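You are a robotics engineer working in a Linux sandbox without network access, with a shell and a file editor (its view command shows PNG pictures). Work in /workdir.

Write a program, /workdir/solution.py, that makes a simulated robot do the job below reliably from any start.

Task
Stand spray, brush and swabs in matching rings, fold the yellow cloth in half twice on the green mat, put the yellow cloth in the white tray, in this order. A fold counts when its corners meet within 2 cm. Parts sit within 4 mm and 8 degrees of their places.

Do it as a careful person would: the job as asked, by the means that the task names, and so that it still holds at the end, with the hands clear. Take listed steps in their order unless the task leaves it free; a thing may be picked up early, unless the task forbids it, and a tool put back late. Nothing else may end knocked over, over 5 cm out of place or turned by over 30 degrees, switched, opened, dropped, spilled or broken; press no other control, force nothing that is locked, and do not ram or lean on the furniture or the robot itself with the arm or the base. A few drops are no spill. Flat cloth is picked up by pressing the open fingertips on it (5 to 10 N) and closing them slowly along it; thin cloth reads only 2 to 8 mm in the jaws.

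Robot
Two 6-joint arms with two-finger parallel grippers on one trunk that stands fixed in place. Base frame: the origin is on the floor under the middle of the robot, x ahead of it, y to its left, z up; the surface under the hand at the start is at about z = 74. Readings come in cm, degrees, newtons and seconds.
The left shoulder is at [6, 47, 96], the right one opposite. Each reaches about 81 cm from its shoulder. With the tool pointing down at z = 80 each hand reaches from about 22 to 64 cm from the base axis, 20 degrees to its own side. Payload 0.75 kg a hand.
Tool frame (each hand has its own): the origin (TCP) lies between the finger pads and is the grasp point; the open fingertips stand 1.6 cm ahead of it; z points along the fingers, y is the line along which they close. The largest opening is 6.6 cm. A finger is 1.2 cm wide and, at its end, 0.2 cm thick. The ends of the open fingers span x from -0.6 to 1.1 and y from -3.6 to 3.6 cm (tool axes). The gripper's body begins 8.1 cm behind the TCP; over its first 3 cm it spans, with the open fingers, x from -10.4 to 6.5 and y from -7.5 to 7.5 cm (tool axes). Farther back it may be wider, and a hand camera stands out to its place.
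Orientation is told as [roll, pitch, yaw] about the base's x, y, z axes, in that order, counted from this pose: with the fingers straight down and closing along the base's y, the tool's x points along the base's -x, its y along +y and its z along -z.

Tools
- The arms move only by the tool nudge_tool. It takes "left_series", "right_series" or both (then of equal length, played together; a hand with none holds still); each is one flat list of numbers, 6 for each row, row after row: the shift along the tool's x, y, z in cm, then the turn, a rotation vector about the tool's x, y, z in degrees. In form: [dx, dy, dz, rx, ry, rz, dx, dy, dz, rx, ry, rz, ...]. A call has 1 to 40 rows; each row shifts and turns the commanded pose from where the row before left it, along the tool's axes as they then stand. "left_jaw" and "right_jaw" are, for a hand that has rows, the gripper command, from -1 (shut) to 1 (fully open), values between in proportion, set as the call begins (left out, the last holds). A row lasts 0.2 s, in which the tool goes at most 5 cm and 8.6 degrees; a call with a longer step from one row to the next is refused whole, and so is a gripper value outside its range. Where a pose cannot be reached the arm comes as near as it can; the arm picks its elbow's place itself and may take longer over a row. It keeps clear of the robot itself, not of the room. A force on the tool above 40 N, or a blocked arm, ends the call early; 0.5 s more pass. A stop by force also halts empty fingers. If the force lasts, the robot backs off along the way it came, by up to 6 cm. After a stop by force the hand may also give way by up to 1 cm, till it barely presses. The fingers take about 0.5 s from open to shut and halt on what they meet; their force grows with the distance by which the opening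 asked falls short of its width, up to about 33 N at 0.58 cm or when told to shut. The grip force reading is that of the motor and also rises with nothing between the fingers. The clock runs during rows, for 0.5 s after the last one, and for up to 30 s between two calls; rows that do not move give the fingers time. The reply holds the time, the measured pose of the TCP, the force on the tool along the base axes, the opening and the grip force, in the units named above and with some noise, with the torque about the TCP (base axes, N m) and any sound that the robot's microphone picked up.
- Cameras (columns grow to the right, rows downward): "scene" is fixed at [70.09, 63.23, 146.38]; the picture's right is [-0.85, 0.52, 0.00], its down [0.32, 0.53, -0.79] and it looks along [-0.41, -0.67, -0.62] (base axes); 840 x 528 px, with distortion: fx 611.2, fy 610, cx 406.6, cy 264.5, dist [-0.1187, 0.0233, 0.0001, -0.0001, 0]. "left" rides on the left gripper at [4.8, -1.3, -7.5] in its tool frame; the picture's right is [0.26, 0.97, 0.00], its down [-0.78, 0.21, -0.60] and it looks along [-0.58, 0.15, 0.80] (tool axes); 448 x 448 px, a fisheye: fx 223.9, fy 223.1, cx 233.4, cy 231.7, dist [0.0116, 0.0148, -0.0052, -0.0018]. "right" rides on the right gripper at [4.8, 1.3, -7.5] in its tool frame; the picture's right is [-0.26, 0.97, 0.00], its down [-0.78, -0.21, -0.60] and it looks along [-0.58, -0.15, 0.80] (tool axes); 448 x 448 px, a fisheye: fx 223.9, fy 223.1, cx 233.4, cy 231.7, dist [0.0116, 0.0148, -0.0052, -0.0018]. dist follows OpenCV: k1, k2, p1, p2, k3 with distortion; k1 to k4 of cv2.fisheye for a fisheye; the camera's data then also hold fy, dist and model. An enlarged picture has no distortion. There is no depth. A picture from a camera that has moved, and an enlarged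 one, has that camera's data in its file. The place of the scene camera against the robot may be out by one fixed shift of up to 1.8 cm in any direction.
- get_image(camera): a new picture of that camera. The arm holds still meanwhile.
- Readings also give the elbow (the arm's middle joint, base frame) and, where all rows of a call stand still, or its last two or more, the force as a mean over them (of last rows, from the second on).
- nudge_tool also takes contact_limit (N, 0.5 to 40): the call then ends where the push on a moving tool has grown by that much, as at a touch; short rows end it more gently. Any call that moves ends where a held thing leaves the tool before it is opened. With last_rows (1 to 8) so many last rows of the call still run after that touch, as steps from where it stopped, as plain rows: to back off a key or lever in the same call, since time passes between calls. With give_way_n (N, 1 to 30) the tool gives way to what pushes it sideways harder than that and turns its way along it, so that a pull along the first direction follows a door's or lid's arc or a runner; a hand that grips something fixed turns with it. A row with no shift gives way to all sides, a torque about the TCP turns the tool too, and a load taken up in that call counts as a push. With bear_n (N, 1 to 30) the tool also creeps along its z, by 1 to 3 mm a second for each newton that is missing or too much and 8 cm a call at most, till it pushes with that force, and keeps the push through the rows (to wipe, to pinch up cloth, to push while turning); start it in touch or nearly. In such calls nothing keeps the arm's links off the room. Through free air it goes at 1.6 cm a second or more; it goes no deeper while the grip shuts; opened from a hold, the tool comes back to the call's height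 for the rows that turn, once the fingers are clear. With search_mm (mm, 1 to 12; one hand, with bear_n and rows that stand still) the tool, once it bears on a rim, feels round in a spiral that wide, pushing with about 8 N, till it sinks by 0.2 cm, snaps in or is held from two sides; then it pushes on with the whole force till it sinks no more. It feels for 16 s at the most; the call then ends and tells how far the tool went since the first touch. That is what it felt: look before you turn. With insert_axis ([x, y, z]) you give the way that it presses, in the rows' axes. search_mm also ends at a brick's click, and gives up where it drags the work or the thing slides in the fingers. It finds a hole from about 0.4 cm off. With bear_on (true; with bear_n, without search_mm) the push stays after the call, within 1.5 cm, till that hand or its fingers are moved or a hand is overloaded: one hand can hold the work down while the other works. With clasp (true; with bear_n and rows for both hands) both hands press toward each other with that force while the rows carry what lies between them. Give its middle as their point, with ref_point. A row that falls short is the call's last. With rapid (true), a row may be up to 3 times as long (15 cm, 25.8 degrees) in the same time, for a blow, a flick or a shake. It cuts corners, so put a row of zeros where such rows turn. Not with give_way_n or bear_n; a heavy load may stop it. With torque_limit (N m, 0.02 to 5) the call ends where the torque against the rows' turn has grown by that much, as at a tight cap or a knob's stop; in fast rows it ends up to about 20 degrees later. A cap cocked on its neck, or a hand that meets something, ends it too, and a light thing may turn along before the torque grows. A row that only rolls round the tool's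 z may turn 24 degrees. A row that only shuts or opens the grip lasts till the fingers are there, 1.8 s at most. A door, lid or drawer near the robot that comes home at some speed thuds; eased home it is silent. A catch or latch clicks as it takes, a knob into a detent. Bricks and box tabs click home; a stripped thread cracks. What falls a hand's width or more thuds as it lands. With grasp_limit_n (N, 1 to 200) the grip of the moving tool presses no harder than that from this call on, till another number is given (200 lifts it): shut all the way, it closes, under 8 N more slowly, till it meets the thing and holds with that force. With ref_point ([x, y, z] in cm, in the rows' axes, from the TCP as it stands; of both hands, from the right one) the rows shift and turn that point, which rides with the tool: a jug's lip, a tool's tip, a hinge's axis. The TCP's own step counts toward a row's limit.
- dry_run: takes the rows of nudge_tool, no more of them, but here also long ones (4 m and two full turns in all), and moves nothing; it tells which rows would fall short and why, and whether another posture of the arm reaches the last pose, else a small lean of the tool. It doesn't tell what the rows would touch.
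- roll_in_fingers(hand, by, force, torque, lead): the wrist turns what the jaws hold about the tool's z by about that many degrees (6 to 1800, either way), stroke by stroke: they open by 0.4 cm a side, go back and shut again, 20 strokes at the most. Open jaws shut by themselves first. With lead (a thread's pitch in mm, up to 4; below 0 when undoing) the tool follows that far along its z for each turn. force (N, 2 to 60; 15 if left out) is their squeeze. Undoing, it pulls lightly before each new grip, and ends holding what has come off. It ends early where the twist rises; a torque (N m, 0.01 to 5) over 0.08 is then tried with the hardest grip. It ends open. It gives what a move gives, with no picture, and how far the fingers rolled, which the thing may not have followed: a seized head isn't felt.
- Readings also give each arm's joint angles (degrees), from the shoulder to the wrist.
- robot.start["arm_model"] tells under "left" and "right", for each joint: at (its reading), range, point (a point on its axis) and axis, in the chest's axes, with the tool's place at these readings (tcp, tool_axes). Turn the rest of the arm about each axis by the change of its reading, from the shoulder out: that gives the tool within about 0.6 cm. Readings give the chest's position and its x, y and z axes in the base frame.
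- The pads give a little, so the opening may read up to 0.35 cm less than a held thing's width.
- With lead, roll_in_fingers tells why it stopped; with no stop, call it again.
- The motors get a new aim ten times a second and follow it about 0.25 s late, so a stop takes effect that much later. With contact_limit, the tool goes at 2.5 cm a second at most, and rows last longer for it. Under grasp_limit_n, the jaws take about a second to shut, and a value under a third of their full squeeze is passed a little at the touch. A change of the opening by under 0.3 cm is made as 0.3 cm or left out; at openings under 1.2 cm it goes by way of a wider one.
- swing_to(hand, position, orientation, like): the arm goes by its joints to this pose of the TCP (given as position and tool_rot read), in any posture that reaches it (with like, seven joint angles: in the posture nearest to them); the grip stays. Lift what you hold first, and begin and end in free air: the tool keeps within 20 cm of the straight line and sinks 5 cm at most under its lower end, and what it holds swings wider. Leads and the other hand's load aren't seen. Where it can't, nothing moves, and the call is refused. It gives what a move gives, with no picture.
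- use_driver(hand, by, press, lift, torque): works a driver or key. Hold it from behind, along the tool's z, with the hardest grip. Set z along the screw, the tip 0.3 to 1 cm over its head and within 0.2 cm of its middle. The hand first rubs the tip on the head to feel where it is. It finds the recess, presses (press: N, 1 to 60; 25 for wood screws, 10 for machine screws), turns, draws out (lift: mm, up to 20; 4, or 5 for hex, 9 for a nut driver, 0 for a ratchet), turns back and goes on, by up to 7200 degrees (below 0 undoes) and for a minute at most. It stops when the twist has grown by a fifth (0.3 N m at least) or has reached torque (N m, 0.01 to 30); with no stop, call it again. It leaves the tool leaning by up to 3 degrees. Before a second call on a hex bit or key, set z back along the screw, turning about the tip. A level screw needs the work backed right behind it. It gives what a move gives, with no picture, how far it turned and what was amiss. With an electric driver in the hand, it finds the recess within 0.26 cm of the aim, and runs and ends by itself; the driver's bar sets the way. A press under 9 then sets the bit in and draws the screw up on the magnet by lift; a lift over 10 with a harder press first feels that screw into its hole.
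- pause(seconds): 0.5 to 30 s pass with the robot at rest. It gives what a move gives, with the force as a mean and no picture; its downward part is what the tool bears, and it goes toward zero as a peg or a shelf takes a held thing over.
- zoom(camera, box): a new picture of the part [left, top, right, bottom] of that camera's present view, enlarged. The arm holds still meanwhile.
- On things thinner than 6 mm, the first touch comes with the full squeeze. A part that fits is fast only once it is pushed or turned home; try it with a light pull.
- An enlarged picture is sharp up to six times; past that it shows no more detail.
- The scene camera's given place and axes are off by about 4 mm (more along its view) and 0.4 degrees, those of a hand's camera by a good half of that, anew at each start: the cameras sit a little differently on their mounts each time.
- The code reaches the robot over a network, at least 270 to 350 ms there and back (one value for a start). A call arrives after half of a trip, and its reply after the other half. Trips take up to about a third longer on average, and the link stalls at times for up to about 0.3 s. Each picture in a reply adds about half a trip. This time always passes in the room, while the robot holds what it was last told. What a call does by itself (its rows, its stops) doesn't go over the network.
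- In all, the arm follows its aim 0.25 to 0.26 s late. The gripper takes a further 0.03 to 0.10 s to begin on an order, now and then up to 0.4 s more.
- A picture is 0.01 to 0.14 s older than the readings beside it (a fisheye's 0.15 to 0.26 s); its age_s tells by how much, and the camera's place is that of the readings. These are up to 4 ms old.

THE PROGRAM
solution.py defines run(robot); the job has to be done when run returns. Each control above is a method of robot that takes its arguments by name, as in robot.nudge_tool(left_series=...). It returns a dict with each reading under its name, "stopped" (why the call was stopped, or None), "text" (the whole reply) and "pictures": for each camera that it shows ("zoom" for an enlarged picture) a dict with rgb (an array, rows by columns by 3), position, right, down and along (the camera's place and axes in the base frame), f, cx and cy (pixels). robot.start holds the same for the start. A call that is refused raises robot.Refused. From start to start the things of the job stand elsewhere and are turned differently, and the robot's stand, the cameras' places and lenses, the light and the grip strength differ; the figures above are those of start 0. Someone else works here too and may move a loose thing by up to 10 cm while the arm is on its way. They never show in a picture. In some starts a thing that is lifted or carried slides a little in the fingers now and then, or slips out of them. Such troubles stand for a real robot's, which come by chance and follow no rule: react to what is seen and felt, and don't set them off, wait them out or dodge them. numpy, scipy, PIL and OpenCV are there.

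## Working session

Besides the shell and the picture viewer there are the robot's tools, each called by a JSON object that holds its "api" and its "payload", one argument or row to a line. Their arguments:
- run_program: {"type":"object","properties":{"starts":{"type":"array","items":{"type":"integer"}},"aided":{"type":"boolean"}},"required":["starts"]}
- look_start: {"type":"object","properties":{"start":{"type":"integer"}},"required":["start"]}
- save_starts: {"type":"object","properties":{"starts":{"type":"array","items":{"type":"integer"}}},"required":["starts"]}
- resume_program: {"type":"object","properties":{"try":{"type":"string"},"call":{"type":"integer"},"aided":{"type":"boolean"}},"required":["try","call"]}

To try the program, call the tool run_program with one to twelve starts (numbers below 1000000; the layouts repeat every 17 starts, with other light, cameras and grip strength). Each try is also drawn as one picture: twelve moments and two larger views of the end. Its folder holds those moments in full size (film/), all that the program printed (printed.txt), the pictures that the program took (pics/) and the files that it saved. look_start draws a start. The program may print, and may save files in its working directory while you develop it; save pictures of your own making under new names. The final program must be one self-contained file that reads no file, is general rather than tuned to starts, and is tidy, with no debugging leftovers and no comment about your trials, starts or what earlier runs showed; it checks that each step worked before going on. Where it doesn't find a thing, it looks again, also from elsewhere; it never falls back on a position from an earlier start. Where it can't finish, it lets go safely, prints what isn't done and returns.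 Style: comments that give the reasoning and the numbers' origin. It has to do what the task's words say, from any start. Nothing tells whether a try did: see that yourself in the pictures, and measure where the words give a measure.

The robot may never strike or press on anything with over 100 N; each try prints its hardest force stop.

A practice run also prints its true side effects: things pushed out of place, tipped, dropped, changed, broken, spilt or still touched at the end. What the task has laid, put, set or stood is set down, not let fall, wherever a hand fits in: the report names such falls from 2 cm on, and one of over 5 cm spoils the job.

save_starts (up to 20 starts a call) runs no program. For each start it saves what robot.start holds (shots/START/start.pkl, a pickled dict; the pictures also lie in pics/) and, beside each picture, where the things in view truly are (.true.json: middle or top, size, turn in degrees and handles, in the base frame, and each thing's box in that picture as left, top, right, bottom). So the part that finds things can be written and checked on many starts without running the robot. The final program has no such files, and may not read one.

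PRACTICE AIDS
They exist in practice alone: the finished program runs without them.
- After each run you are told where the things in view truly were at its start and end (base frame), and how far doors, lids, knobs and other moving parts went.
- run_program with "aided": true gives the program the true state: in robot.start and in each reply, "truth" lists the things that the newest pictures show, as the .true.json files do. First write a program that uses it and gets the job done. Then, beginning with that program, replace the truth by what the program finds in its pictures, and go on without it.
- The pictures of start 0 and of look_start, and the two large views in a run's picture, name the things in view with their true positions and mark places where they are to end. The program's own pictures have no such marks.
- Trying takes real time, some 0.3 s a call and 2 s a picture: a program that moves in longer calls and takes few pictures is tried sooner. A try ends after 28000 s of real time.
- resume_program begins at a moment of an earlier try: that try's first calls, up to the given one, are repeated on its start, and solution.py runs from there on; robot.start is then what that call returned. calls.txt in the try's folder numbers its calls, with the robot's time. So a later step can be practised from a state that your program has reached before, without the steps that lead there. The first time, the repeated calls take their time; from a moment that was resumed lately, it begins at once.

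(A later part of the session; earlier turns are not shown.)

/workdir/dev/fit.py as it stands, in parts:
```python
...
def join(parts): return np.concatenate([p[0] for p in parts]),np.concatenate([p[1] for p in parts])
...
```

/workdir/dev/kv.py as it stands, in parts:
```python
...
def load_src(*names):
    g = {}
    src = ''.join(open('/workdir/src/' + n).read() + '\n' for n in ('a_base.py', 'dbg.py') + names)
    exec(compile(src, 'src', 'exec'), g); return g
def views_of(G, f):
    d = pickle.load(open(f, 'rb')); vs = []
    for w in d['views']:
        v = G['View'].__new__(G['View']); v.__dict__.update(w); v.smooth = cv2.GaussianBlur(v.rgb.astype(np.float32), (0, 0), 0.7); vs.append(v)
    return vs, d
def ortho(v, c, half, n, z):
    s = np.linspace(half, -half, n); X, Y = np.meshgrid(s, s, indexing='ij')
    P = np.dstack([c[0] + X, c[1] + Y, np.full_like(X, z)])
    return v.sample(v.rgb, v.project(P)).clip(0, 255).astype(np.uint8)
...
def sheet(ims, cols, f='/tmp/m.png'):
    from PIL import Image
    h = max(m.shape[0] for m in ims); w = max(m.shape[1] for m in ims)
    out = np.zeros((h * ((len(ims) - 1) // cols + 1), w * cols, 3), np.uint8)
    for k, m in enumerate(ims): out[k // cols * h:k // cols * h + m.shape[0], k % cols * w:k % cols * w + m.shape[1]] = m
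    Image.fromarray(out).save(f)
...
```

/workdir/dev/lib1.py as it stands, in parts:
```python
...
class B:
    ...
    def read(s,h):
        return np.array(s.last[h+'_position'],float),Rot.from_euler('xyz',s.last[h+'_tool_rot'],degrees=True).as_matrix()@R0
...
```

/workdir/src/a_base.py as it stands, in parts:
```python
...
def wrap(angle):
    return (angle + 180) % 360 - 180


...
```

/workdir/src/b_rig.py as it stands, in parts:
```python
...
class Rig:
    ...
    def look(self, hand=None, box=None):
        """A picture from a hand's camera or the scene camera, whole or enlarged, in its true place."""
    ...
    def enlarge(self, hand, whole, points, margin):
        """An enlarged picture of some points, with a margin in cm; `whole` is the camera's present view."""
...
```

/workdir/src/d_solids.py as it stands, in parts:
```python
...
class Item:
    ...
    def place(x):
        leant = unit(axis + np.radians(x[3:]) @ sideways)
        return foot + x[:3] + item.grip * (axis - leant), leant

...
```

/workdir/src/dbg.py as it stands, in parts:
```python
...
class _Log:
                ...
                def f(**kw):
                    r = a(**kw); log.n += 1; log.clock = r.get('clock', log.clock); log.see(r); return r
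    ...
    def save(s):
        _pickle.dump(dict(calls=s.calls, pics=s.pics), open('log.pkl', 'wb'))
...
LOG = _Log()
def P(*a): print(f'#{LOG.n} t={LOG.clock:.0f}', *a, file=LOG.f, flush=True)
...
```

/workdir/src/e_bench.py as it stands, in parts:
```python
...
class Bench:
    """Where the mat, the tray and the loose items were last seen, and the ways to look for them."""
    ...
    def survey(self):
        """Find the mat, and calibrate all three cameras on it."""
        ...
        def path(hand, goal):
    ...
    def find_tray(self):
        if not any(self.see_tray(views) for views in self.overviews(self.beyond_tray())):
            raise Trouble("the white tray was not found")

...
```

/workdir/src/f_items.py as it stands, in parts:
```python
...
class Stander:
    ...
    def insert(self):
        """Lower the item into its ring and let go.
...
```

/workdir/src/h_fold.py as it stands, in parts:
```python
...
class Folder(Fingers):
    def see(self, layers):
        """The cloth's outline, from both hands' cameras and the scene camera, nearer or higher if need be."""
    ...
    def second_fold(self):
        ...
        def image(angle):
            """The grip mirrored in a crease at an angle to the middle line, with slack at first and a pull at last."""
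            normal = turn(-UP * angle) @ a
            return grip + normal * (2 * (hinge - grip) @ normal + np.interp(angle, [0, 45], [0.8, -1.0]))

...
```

```bash
cd /workdir; cat > dev/sum.py <<'E'
import glob,re,sys,numpy as np
for r in sys.argv[1:]:
  for d in sorted(glob.glob(f'runs/{r}_start*'),key=lambda d:int(d.split('start')[1])):
    T=open(d+'/out.txt').read(); f=lambda p:re.findall(p,T); arr=lambda s:np.array(s.split(),float)
    nips=' '.join(f"{h}{b}{'E' if float(g)<0.12 else ''}" for h,b,g in f(r'NIP (\w)\w+ \S+ (\S+) (\S+)'))
    L=[arr(x) for x in f(r'lips \w+ \[([^\]]*)\]')]
    q='q%s/%s>%s,%s/%s,%s n%d'%(L[0][1],L[1][1],*L[-2],*L[-1],len(f('DRAG1'))) if len(L)>1 else ''
    S=' '.join('S%s:%s,%s'%(x[0],*arr(x[1])) for x in f(r'SHEAR \((\S+),[^\[]*\[([^\]]*)\]'))
    pre=T.split('GRIPPED')[0]; M=re.findall(r'TOP .* max (\S+)',pre)
    print(d.split('start')[1],nips,'|',q,'|',S,'| M',*M[-2:],'E%d'%len(re.findall('EVEN',pre)),'| G',*f(r'GRIPPED .* max (\S+)'),'T',*f(r'TRAY .* max (\S+)'),*re.findall(r'TOP .* max (\S+)',T[len(pre):])[-1:],'reach'*('out of reach' in T),'STUCK'*('STUCK' in T),*[x[:50] for x in f(r'(?:Trouble|Error) (.*)')])
E
python3 dev/sum.py 057
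```

```text
1293 l0.78 r-0.54 | q-2.6/3.3>-0.3,-0.3/0.1,0.2 n2 | S1.8:0.0,0.0 | M 1.9 1.4 E1 | G 1.4 T 1.4 1.4  
1311 l0.35 r0.15 | q-0.3/0.0>0.0,-0.4/0.2,0.2 n1 | S2.9:0.0,-0.1 | M 2.3 1.4 E2 | G 1.4 T 1.6 1.6  
1329 l-0.67 r0.07 | q0.0/-0.1>0.5,0.0/0.6,0.6 n1 | S1.8:0.0,-0.4 | M 2.2 2.3 E2 | G 2.5 T 2.7 2.7  
1347 l-0.73 r0.1 | q2.8/0.0>0.1,0.3/0.3,0.2 n3 | S2.9:-0.1,-0.3 | M 0.8 0.8 E1 | G 0.9 T 1.1 1.1  
1365 l-0.62 r-0.06 | q2.9/0.0>0.3,0.2/0.6,0.7 n3 | S1.8:0.0,-0.1 | M 1.4 1.4 E1 | G 1.4 T 1.4 1.4  
1383 l0.25 r0.31 | q0.0/0.3>0.2,0.0/0.4,0.7 n1 | S2.9:0.0,-0.2 | M 2.4 2.4 E1 | G 2.4 T 2.2 2.2  
1401 l0.21 r-0.67 | q0.2/2.8>0.6,0.0/0.7,1.1 n2 | S1.8:-0.0,-0.3 | M 2.5 3.6 E2 | G T   the four corners of the cloth were not seen to mee
1419 l0.25 r-0.03 | q0.0/0.0>0.2,0.0/0.3,0.4 n1 | S2.9:0.0,0.0 | M 2.4 1.2 E1 | G 1.2 T 1.4 1.4  
1437 l-0.72 r0.64 | q2.9/-0.2>0.3,0.4/0.4,0.6 n3 | S1.8:0.0,-0.1 | M 1.3 1.2 E1 | G 1.4 T 1.4 1.4  
1455 l-0.52 r0.1 | q-0.2/0.1>0.3,0.0/0.5,0.7 n1 | S2.9:0.1,-0.2 | M 1.8 1.3 E1 | G 1.3 T 1.4 1.4  
1473 l0.54 r-0.39 | q0.1/3.1>-0.1,0.7/0.2,1.5 n7 | S1.8:0.0,0.0 S1.8:0.0,0.0 S1.8:0.0,0.0 S1.8:0.0,0.0 | M E0 | G T   the cloth could not be gripped for the second fold
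1491 l-0.62 r0.5 | q2.9/-0.1>0.1,0.5/0.2,0.3 n3 | S2.9:0.0,0.0 | M 3.2 3.2 E3 | G 3.2 T 3.4 2.7  
```

```bash
cd /workdir; for s in 1329 1383 1401 1491 1311 1455; do echo "== $s"; grep -E 'SHEAR|PINCHED|TOP|EVEN|  top' runs/057_start$s/out.txt | sed -E 's/ t=[0-9]+//; s/ c0 .*//; s/ +/ /g' | awk '/PINCHED/{n++} n<2' | cut -c1-90; done; grep -E 'PINCHED|rim|UNSEEN' runs/057_start1473/out.txt | cut -c1-80
```

```text
== 1329
#73 PINCHED -22 0.21 d 2.4
#74 SHEAR (1.8, 2, 35, 4) [ 0. -0.4] [ 0. -0.2] [0.6 0.6]
#78 TOP a [ 0.5 -1.8 -1.2] b [0. 2.3 0.1] z [0.3 1.3] max 3.3
#78 top [-2.1 0.2 0. ]
#81 TOP a [ 0.5 -0.5 0. ] b [ 0. 1.9 -0.3] z [0.7 1.8] max 2.5
#81 top [-0.9 -0.2 -0. ]
#89 TOP a [ 0.5 -0.2 0.4] b [ 0. 1.8 -0.3] z [0.1 0.6] max 2.2
#89 EVEN [-0.5 2. ]
#100 TOP a [ 0.4 -0.5 -0.1] b [0.3 2.3 0.6] z [0.1 0.5] max 2.3
#100 EVEN [-0.1 1.5]
== 1383
#75 PINCHED -24 0.23 d 3.3
#76 SHEAR (2.9, 2, 30, 5) [ 0. -0.2] [ 0. -0.2] [0.4 0.7]
#80 TOP a [ 0.2 -2.5 -2. ] b [0. 2.2 0.3] z [0.3 1. ] max 3.5
#80 top [-2.6 0.4 0. ]
#83 TOP a [ 0.2 -1.5 -1.1] b [0. 2. 0.1] z [0.2 0.9] max 2.6
#83 top [-1.5 0.1 0.1]
#86 TOP a [ 0.2 -1.2 -0.7] b [ 0. 2. -0.] z [0.2 0.9] max 2.4
#86 top [-1.2 0. 0.1]
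#94 TOP a [ 0.2 -1.2 -0.7] b [0. 2. 0.2] z [0.3 0.5] max 2.4
#94 EVEN [ 1.2 -0.2]
== 1401
#91 PINCHED -24 0.19 d 1.9
#92 SHEAR (1.8, 2, 35, 4) [-0. -0.3] [-0. -0.1] [0.7 1.1]
#96 TOP a [ 0.6 -1.7 -0.9] b [-0. 3. 0.5] z [1.2 2.4] max 3.9
#96 top [-2.2 0.7 -0. ]
#99 TOP a [ 0.6 -0.5 0.1] b [-0. 2.5 0.1] z [1.3 2.6] max 2.9
#99 top [-1.1 0.2 -0. ]
#107 TOP a [ 0.6 -0.2 0.7] b [-0. 2.4 0.1] z [0.2 0.4] max 2.5
#107 EVEN [-0.8 2.2]
#118 TOP a [ 0.3 -0.9 0. ] b [0.8 3.5 1.3] z [0.1 0.3] max 3.6
#118 EVEN [-1. 2.2]
== 1491
#113 PINCHED -20 0.36 d 3.2
#114 SHEAR (2.9, 2, 30, 5) [0. 0.] [-0. 0.1] [0.2 0.3]
#118 TOP a [ 0.1 -3.8 -5.3] b [0.5 1.8 2.8] z [3.7 1. ] max 6.1
#126 TOP a [ 0.1 -1.6 -5.1] b [0.5 1.9 2.7] z [0.1 0. ] max 5.8
#126 EVEN [ 5.1 -2.3]
#137 TOP a [ 2. 2.3 -0.6] b [-0.9 -0.7 0.7] z [0.1 0.5] max 3.2
#137 EVEN [ 3.1 -1.4]
#148 TOP a [2.3 3. 1.3] b [-1. -1.2 -0.6] z [0.1 0.5] max 3.2
#148 EVEN [ 1.7 -0.6]
== 1311
#75 PINCHED -18 0.25 d 3.2
#76 SHEAR (2.9, 2, 30, 5) [ 0. -0.1] [0. 0.] [0.2 0.2]
#80 TOP a [ 0. -0.2 -2.1] b [-0.4 0.4 1. ] z [2.3 1.2] max 2.8
#80 top [-2.5 1.1 0. ]
#83 TOP a [ 0. 0.8 -1.1] b [-0.4 -0.6 0.2] z [1.9 1. ] max 2.2
#83 top [-1.4 0.2 0.4]
#91 TOP a [ 0. 1. -1.1] b [-0.4 -0.6 0.3] z [0.2 0.4] max 2.3
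#91 EVEN [ 2.2 -0.9]
#102 TOP a [0.1 1.2 0. ] b [-0.5 -0.7 -0.4] z [0.2 0.5] max 1.4
#102 EVEN [ 1.4 -0.3]
== 1455
#74 PINCHED -20 0.23 d 3.4
#75 SHEAR (2.9, 2, 30, 5) [ 0.1 -0.2] [0. 0.] [0.5 0.7]
#79 TOP a [ 0.2 0.6 -0.2] b [0. 0.7 0.3] z [1.8 1.6] max 2.0
#79 top [-0.8 0.5 -0. ]
#82 TOP a [0.2 0.9 0.1] b [ 0. 0.2 -0.2] z [1.6 1.4] max 1.8
#82 top [-0.5 0.1 0.4]
#90 TOP a [0.3 1.2 0.2] b [-0.1 0.2 -0.1] z [0.3 0.5] max 1.3
#90 EVEN [1.1 0.1]
#146 t=223   rim None
#207 t=304   rim None
#226 t=327   rim None
#245 t=350   rim None
```

```bash
cd /workdir; cat > dev/s2.py <<'E'
import glob,re,sys,numpy as np
# per second fold: first-fold offsets at the right end, shear, and (c2 - c1) after letting go
for r in sys.argv[1:]:
  out=[]
  for d in sorted(glob.glob(f'runs/{r}_start*'),key=lambda d:int(d.split('start')[1])):
    T=open(d+'/out.txt').read().split('GRIPPED')[0]; arr=lambda s:np.array(s.split(),float)
    S=re.findall(r'SHEAR (\([^)]*\))? ?\[([^\]]*)\] \[([^\]]*)\] \[([^\]]*)\]',T); M=re.findall(r'TOP a \[([^\]]*)\] b \[([^\]]*)\] .* max (\S+).*\n.*EVEN',T)
    if S and M:
        a,b=arr(M[0][0]),arr(M[0][1]); s=S[-1]; g=re.findall(r'PINCHED \S+ (\S+) d (\S+)',T)
        out.append(f"{s[0].replace(' ','').replace(',2,',',')} pre{arr(s[3])[0]},{arr(s[3])[1]} sh{arr(s[1])[0]},{arr(s[1])[1]} -> {a[1]-a[2]:.1f},{b[1]-b[2]:.1f} M{M[0][2]}>{M[-1][2]}")
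  print(r); print('\n'.join(sorted(out)))
E
python3 dev/s2.py 046 047 050
```

```text
046

047

050
(1.8,35,4) pre0.3,0.2 sh0.0,-0.2 -> -0.1,1.0 M32.4>32.4
(1.8,35,4) pre0.3,0.3 sh0.0,0.0 -> 0.7,0.6 M15.8>15.8
(1.8,35,4) pre0.3,0.9 sh-0.1,-0.5 -> 1.1,0.5 M2.6>2.6
(1.8,35,4) pre0.4,0.0 sh0.0,0.0 -> 0.4,0.5 M0.8>0.8
(1.8,35,4) pre0.5,0.6 sh0.0,-0.1 -> 0.7,1.1 M2.7>2.7
(1.8,35,4) pre0.5,0.7 sh0.0,0.0 -> 0.4,0.6 M12.9>12.9
(2.9,30,5) pre-0.3,0.0 sh0.0,0.0 -> 0.7,0.2 M1.5>1.5
(2.9,30,5) pre0.2,0.2 sh-0.0,-0.2 -> 0.9,0.6 M14.5>14.5
(2.9,30,5) pre0.4,0.5 sh0.0,0.0 -> 0.7,0.6 M1.8>1.8
(2.9,30,5) pre0.5,0.2 sh0.1,-0.2 -> 1.1,0.3 M1.1>1.1
(2.9,30,5) pre0.6,1.1 sh0.0,-0.2 -> 0.3,0.8 M9.6>9.6
(2.9,30,5) pre0.6,2.0 sh0.0,0.0 -> 0.9,1.4 M2.4>2.4
```

```bash
cd /workdir; python3 dev/s2.py 056 057; for r in 044 045 046 047; do echo $r $(for d in runs/${r}_start*; do grep -B1 -m1 EVEN $d/out.txt | grep TOP | sed -E 's/.*TOP a//; s/ z .* max/ m/; s/ c0.*//; s/ +/ /g; s/\[ /[/g' | tr '\n' ' '; done); done | cut -c1-700; grep -h SHEAR runs/046_start*/out.txt | head -3
```

```text
056
(2.9,30,5) pre0.2,0.4 sh0.0,0.0 -> 0.6,0.2 M0.9>0.9
057
(1.8,35,4) pre0.1,0.2 sh0.0,0.0 -> 1.3,-0.1 M1.4>1.4
(1.8,35,4) pre0.4,0.6 sh0.0,-0.1 -> 0.9,0.4 M1.2>1.2
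(1.8,35,4) pre0.6,0.6 sh0.0,-0.4 -> -0.6,2.1 M2.2>2.3
(1.8,35,4) pre0.6,0.7 sh0.0,-0.1 -> 0.2,0.8 M1.4>1.4
(1.8,35,4) pre0.7,1.1 sh-0.0,-0.3 -> -0.9,2.3 M2.5>3.6
(2.9,30,5) pre0.2,0.2 sh0.0,-0.1 -> 2.1,-0.9 M2.3>1.4
(2.9,30,5) pre0.2,0.3 sh0.0,0.0 -> 3.5,-0.8 M5.8>3.2
(2.9,30,5) pre0.3,0.2 sh-0.1,-0.3 -> 0.7,0.4 M0.8>0.8
(2.9,30,5) pre0.3,0.4 sh0.0,0.0 -> 1.2,0.0 M1.2>1.2
(2.9,30,5) pre0.4,0.7 sh0.0,-0.2 -> -0.5,1.8 M2.4>2.4
(2.9,30,5) pre0.5,0.7 sh0.1,-0.2 -> 1.0,0.3 M1.3>1.3
044
045
046
047 [-0.1 0.3 -0.8] b [-0. -0.1 -0.3] m 1.1 [-0.4 0.5 -1.3] b [0.4 -0.1 0.4] m 1.9 [-0.2 0.2 -0.9] b [0.1 0.9 0.1] m 1.4 [-0.2 1.2 -0.1] b [-0.1 -0.6 -0.4] m 1.5 [-0.1 0.8 -0.3] b [0.2 1. 0.2] m 1.4 [-0.4 0.4 -0.6] b [-0.4 0.4 0. ] m 1.3 [-0.3 0.1 -0.6] b [-0.6 0.3 -0.1] m 1.0 [-0. 0.1 -0.1] b [-0.4 1.9 -0.1] m 2.3 [0.1 0.5 -0.7] b [0. -0.1 -0.1] m 1.2 [-0.2 1. -0.5] b [0.2 0. 0.1] m 1.5 [-0. 0.3 -0.7] b [0.1 -0.1 -0.1] m 1.0 [-0.1 -0.1 -0.9] b [-0.4 -0. 0. ] m 1.2
```

```bash
cd /workdir; for d in $(ls -d runs/057_start* runs/056_start* runs/050_start*); do echo ${d#*start} $(grep 'lips right' $d/out.txt | head -1 | sed -E 's/.*right//; s/ +/ /g') '>' $(grep 'lips right' $d/out.txt | tail -1 | sed -E 's/.*right//; s/ +/ /g') $(grep -m1 PINCHED $d/out.txt | sed 's/.*PINCHED//') $(grep -B1 -m1 EVEN $d/out.txt | grep TOP | python3 -c "
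import sys,re
m=re.search(r'b \[([^\]]*)',sys.stdin.read())
if m: b=m[1].split(); print('B',round(float(b[1])-float(b[2]),1))"); done | head -13; ls runs/057_start1383 | grep -E 'hover_|top|lip' | tr '\n' ' '
```

```text
1012 [-0.8 0. ] [0. 0.1 0.3 0.2] > [0.4 0.5] [ 0.1 0.1 -0.5 -0.9] -20 0.22 d 3.3 B 0.6
1030 [-2.4 -0.1] [-0.1 0.2 0.2 -0.1] > [0.5 0.6] [ 0.2 0.3 -1.4 -2. ] -16 0.25 d 2.4 B 1.1
1048 [0.4 0.3] [ 0.1 0. -0.4 -0.1] > [-0.3 0. ] [ 0. 0. -0.3 -0.3] -20 0.18 d 3.2 B 0.2
850 [-0.9 -0.1] [-0. 0.1 0. -0.2] > [0.4 0. ] [ 0.1 0.2 -1.5 -2.1] -20 0.23 d 2.4 B 0.5
868 [-2. 1.9] [-0.4 0.4 0.5 -1. ] > [0.6 2. ] [0.3 0.1 0.5 0.7] -18 0.28 d 3.3 B 1.4
886 [-0.9 0.2] [0. 0.1 0.6 0.4] > [0.3 0.9] [ 0.2 0.1 0. -0.5] -18 0.26 d 1.9 B 0.5
904 [-0.6 0.2] [0. 0.1 0.1 0.2] > [0.6 1.1] [ 0.5 0. -0.2 -0.2] -22 0.23 d 3.1 B 0.8
922 [-2.5 -0.2] [-0.1 0.2 0.2 -0.3] > [0.3 0.2] [ 0. 0.3 -1.4 -2.4] 0 0.28 d 1.9 B 1.0
940 [-0.8 0. ] [0. 0.1 0.5 0.1] > [0.5 0.2] [ 0.1 0.2 -1. -1.9] -18 0.24 d 3.2 B 0.3
958 [0.7 0.1] [ 0.7 -0. -0.4 -0.3] > [0.3 0.3] [ 0.1 0.2 -1.2 -1.9] -26 0.19 d 2.1 B 0.6
976 [-0.3 -0.1] [ 0.1 0. -0.4 -0.2] > [0.2 0.2] [0.1 0.1 0.1 0. ] -24 0.23 d 3.3 B 0.6
994 [-0.8 0. ] [ 0. 0.1 -0.1 -0.1] > [0.5 0.7] [ 0.2 0.2 -0.9 -1.2] -22 0.2 d 2.2 B 0.6
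1275 [-0.8 0.1] [0.1 0.1 0.4 0.4] > [0.2 0.4] [0.1 0.2 0.6 0.2] -22 0.19 d 3.2 B 0.2
dbg_033_lip.png dbg_037_lip.png dbg_053_lip.png dbg_057_lip.png dbg_079_top.png dbg_082_top.png dbg_085_top.png dbg_093_top.png dbg_127_top.png keep_033_lip_left.pkl keep_037_lip_right.pkl keep_053_lip_left.pkl keep_057_lip_right.pkl keep_064_hover_right.pkl keep_079_top.pkl keep_082_top.pkl keep_085_top.pkl keep_093_top.pkl keep_104_hover_right.pkl keep_127_top.pkl 
```

```bash
cd /workdir; for d in runs/057_start*; do echo ${d#*start} $(grep 'lips right' $d/out.txt | tail -1 | sed -E 's/.*right//; s/ +/ /g') $(grep -m1 PINCHED $d/out.txt | sed 's/.*PINCHED//') $(grep -B1 -m1 EVEN $d/out.txt | grep TOP | python3 -c "
import sys,re
m=re.search(r'b \[([^\]]*)',sys.stdin.read())
if m: b=m[1].split(); print('B',round(float(b[1])-float(b[2]),1))"); done; python3 - <<'E'
import sys; sys.path.insert(0,'dev')
from kv import *
G=load_src('b_rig.py'); ims=[]
for s in (1383,1329,1401,1455,1419,1311,1491,1473):
    d=f'runs/057_start{s}'
    f=sorted(glob.glob(d+'/keep_*_hover_right.pkl'))[0]; v,k=views_of(G,f); c=np.array(k['truth']['own_corners']); 
    ims.append(ortho(v[0],c[1]+[-12,3,0],8,240,74.5))
    fs=sorted(glob.glob(d+'/dbg_*_top.png'))
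    ims.append(cv2.resize(cv2.imread(fs[0])[...,::-1],(240,240),interpolation=cv2.INTER_AREA) if fs else ims[-1]*0)
sheet(ims[0::2][:4]+ims[1::2][:4]+ims[0::2][4:]+ims[1::2][4:],4)
E
```

```text
1293 [0.1 0.2] [-0.1 0.2 -2.1 -2.6] -20 0.23 d 2.4 B -0.1
1311 [0.2 0.2] [ 0.1 0.1 0.2 -0.3] -18 0.25 d 3.2 B -0.9
1329 [0.6 0.6] [ 0.6 0.2 -1. -1.9] -22 0.21 d 2.4 B 2.1
1347 [0.3 0.2] [ 0. 0.2 -1.2 -1.9] -20 0.24 d 3.0 B 0.4
1365 [0.6 0.7] [ 0.2 0.2 -0.5 -0.8] -16 0.29 d 1.9 B 0.8
1383 [0.4 0.7] [ 0.2 0.1 -0.1 -0.5] -24 0.23 d 3.3 B 1.8
1401 [0.7 1.1] [ 0.6 0.2 -0.4 -0.8] -24 0.19 d 1.9 B 2.3
1419 [0.3 0.4] [ 0.1 0.2 -0.8 -1.3] -22 0.34 d 3.2 B 0.0
1437 [0.4 0.6] [ 0.1 0.2 -0.5 -0.8] -20 0.23 d 2.3 B 0.4
1455 [0.5 0.7] [ 0.2 0.1 -0.1 -0.7] -20 0.23 d 3.4 B 0.3
1473 [0.2 1.5] [0.1 0.1 0.3 1.7]
1491 [0.2 0.3] [ 0. 0.2 -0.6 -0.9] -20 0.36 d 3.2 B -0.8
```

View /tmp/m.png

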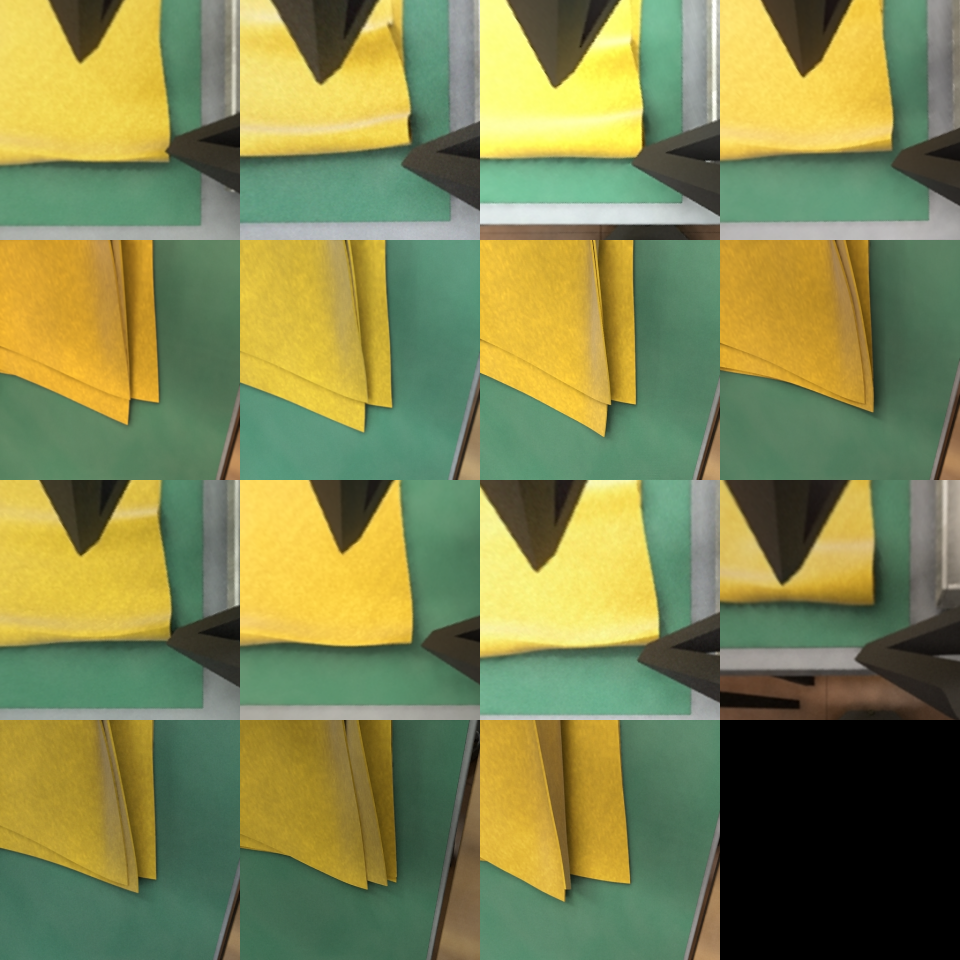

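```bash
cd /workdir; python3 - <<'E'
import sys; sys.path.insert(0,'dev')
from kv import *
G=load_src('b_rig.py'); ims=[]
for s in (1383,1329,1455):
    d=f'runs/057_start{s}'
    fs=sorted(glob.glob(d+'/keep_*_see.pkl'))
    for f in fs[1:3]:
        v,k=views_of(G,f); c=np.array(k['truth']['own_corners']).mean(0)+[-8,0,0]
        a=ortho(v[0],c,19,380,74.6); b=ortho(v[1],c,19,380,74.6); a[:,190:]=b[:,190:]
        ims.append(a[80:300])
    v,k=views_of(G,fs[3]); c=np.array(k['truth']['own_corners']).mean(0)+[-8,-8,0]
    ims.append(ortho(v[0],c,19,380,75)[80:300])
ims=[np.clip((m.astype(float)-np.median(m[80:140,150:230],(0,1)))*2.2+[170,150,60],0,255).astype(np.uint8) for m in ims]
sheet(ims,3)
E
```

```text
(no output)
```

View /tmp/m.png

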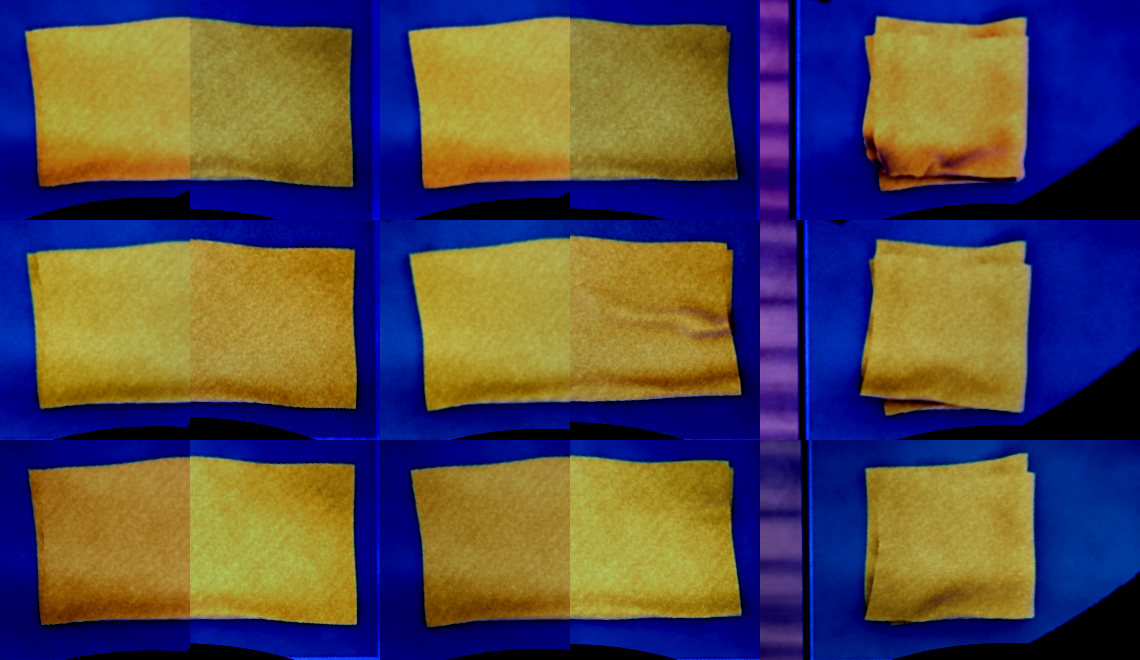

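```bash
cd /workdir/src; cat > x_look.py <<'E'
V = dict(bias=np.zeros(2), p2=(2.9, 2, 30, 5))
def run(robot):
    robot = LOG.wrap(robot)
    bench = Bench(robot); f = Folder(bench); rig = bench.rig
    def snap(tag, t, margin):
        v = rig.enlarge(None, rig.look(), [t.point + [4, 0, -1]], margin); LOG.image(v.rgb, 's' + tag)
        w = rig.look(rig.right); LOG.image(rig.enlarge(rig.right, w, [t.point], 3.5).rgb, 'r' + tag)
    follow = f.follow
    def slow(touches, place, shares, step=1.2):
        for part in np.array_split(shares, 2):
            snap('a', touches[0], 7); follow(touches, place, part, step)
        if place.__name__ == 'swung': snap('b', touches[0], 7)
    f.follow = slow
    try:
        bench.survey()
        bench.find_tray()
        f.square_up = lambda: f.see(2)[0]
        f.second_fold()
    except Trouble as trouble:
        P('Trouble', trouble)
    except Exception:
        import traceback; P('Error', traceback.format_exc()[-900:].replace('\n', ' '))
    LOG.save()
E
./mk.sh b_rig.py c_mat.py d_solids.py e_bench.py f_items.py g_cloth.py h_fold.py x_look.py; grep -E 'lips|SEE' ../runs/057_start{1383,1329,1401,1455}/out.txt | cut -d/ -f3- | cut -c1-50 | grep right
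```

```text
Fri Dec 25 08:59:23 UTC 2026
057_start1383/out.txt:#38 t=68   lips right [-0.6 
057_start1383/out.txt:#58 t=96   lips right [0.4 0
057_start1329/out.txt:#38 t=77   lips right [-0.9 
057_start1329/out.txt:#58 t=107   lips right [0.6 
057_start1401/out.txt:#38 t=69   lips right [0.5 2
057_start1401/out.txt:#57 t=98   lips right [-1.7 
057_start1401/out.txt:#77 t=127   lips right [0.7 
057_start1455/out.txt:#38 t=63   lips right [-0.6 
057_start1455/out.txt:#58 t=89   lips right [0.5 0
```

{"api": "resume_program", "payload": {
  "try": "057_start1383",
  "call": 58,
  "aided": true
}}

```text
start 1383: the program ran to its end; ended at 191 s after 73 calls; force stops 0; side effects: none; picture: runs/058_start1383/film.png
truly, at the start (base frame, cm): screen spray middle [61.7, -24.2, 79.6], turned 8.0 degrees; dust brush middle [62.6, -29.8, 78.2], turned 40.0 degrees; swab tube middle [70.8, -25.1, 78.0], turned -26.0 degrees; yellow cloth middle [49.1, 4.6, 74.3], its own corners [[30.7, 19.5, 74.3], [34.2, -12.6, 74.3], [66.4, -9.7, 74.3], [62.9, 22.4, 74.3]], 100% lying open; green mat top [47.3, 8.0, 74.2], turned 90.0 degrees; white tray top [39.1, -25.0, 74.4], turned 90.0 degrees; white tray middle [41.8, -25.0, 75.7], turned -90.0 degrees; battery cell middle [38.8, -43.0, 75.5], turned 90.0 degrees; battery cell middle [34.8, -43.0, 75.5], turned -90.0 degrees; battery cell middle [42.8, -43.0, 75.5], turned 90.0 degrees; battery cell middle [46.8, -43.0, 75.5], turned -90.0 degrees; cell rest middle [44.8, -43.0, 74.5], turned -90.0 degrees; battery cell middle [50.8, -43.0, 75.5], turned -90.0 degrees; battery cell middle [54.8, -43.0, 75.5], turned 90.0 degrees; lower battery shell middle [44.8, -64.0, 74.6], turned -90.0 degrees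; upper battery shell middle [56.3, -64.0, 74.7], turned -90.0 degrees
truly, at the end (base frame, cm): screen spray middle [61.7, -24.2, 79.6], turned 8.0 degrees; dust brush middle [62.6, -29.8, 78.2], turned 40.0 degrees; swab tube middle [70.8, -25.1, 78.0], turned -26.0 degrees; yellow cloth middle [38.7, 14.1, 74.8], its own corners [[45.7, 22.1, 74.3], [45.4, 21.8, 74.7], [48.1, 20.9, 74.5], [45.7, 22.3, 74.5]], 28% lying open; green mat top [47.3, 8.0, 74.2], turned 90.0 degrees; white tray top [39.1, -25.0, 74.4], turned 90.0 degrees; white tray middle [41.8, -25.0, 75.7], turned -90.0 degrees; battery cell middle [34.8, -43.0, 75.5], turned -90.0 degrees; battery cell middle [38.8, -43.0, 75.5], turned 90.0 degrees; battery cell middle [42.8, -43.0, 75.5], turned 90.0 degrees; port board middle [48.8, 58.8, 75.6], turned -90.0 degrees; loudspeaker middle [54.7, 58.8, 75.7], turned -90.0 degrees; cell rest middle [44.8, -43.0, 74.5], turned -90.0 degrees; battery cell middle [46.8, -43.0, 75.5], turned -90.0 degrees; battery cell middle [50.8, -43.0, 75.5], turned -90.0 degrees; vibration motor middle [54.7, 62.8, 75.7], turned -90.0 degrees
```

```bash
cd /workdir; grep -E 'SHEAR|PINCHED|TOP' runs/058_start1383/out.txt | cut -c1-100; python3 - <<'E'
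import sys; sys.path.insert(0,'dev')
from kv import *
d='runs/058_start1383'
S=[cv2.resize(cv2.imread(f)[...,::-1],(382,240),interpolation=cv2.INTER_AREA) for f in sorted(glob.glob(d+'/dbg_*_s[ab].png'))]
R=[cv2.resize(cv2.imread(f)[...,::-1],(240,240),interpolation=cv2.INTER_AREA) for f in sorted(glob.glob(d+'/dbg_*_r[ab].png'))]
sheet([np.hstack(x) for x in zip(S,R)],2)
E
```

```text
#29 t=139 PINCHED -24 0.22 d 3.2
#30 t=139 SHEAR (2.9, 2, 30, 5) [ 0.  -0.2] [ 0.  -0.2] [0.4 0.7]
#56 t=163 TOP a [ 0.2 -4.4 -3.4] b [0.  3.4 1.1] z [0.2 1.2] max 5.7 c0 [45.7 22.1 74.3]
#59 t=169 TOP a [ 0.2 -2.3 -1.5] b [0.  2.8 0.5] z [0.3 1.4] max 3.7 c0 [45.7 22.1 74.3]
#62 t=172 TOP a [ 0.2 -2.  -1.2] b [0.  2.7 0.2] z [0.3 1.6] max 3.4 c0 [45.7 22.1 74.3]
#65 t=175 TOP a [ 0.2 -1.2 -0.5] b [ 0.   2.3 -0.1] z [0.4 1.5] max 2.7 c0 [45.7 22.1 74.3]
#73 t=188 TOP a [ 0.2 -1.3 -0.3] b [ 0.   2.4 -0.3] z [0.2 0.4] max 2.9 c0 [45.7 22.1 74.3]
```

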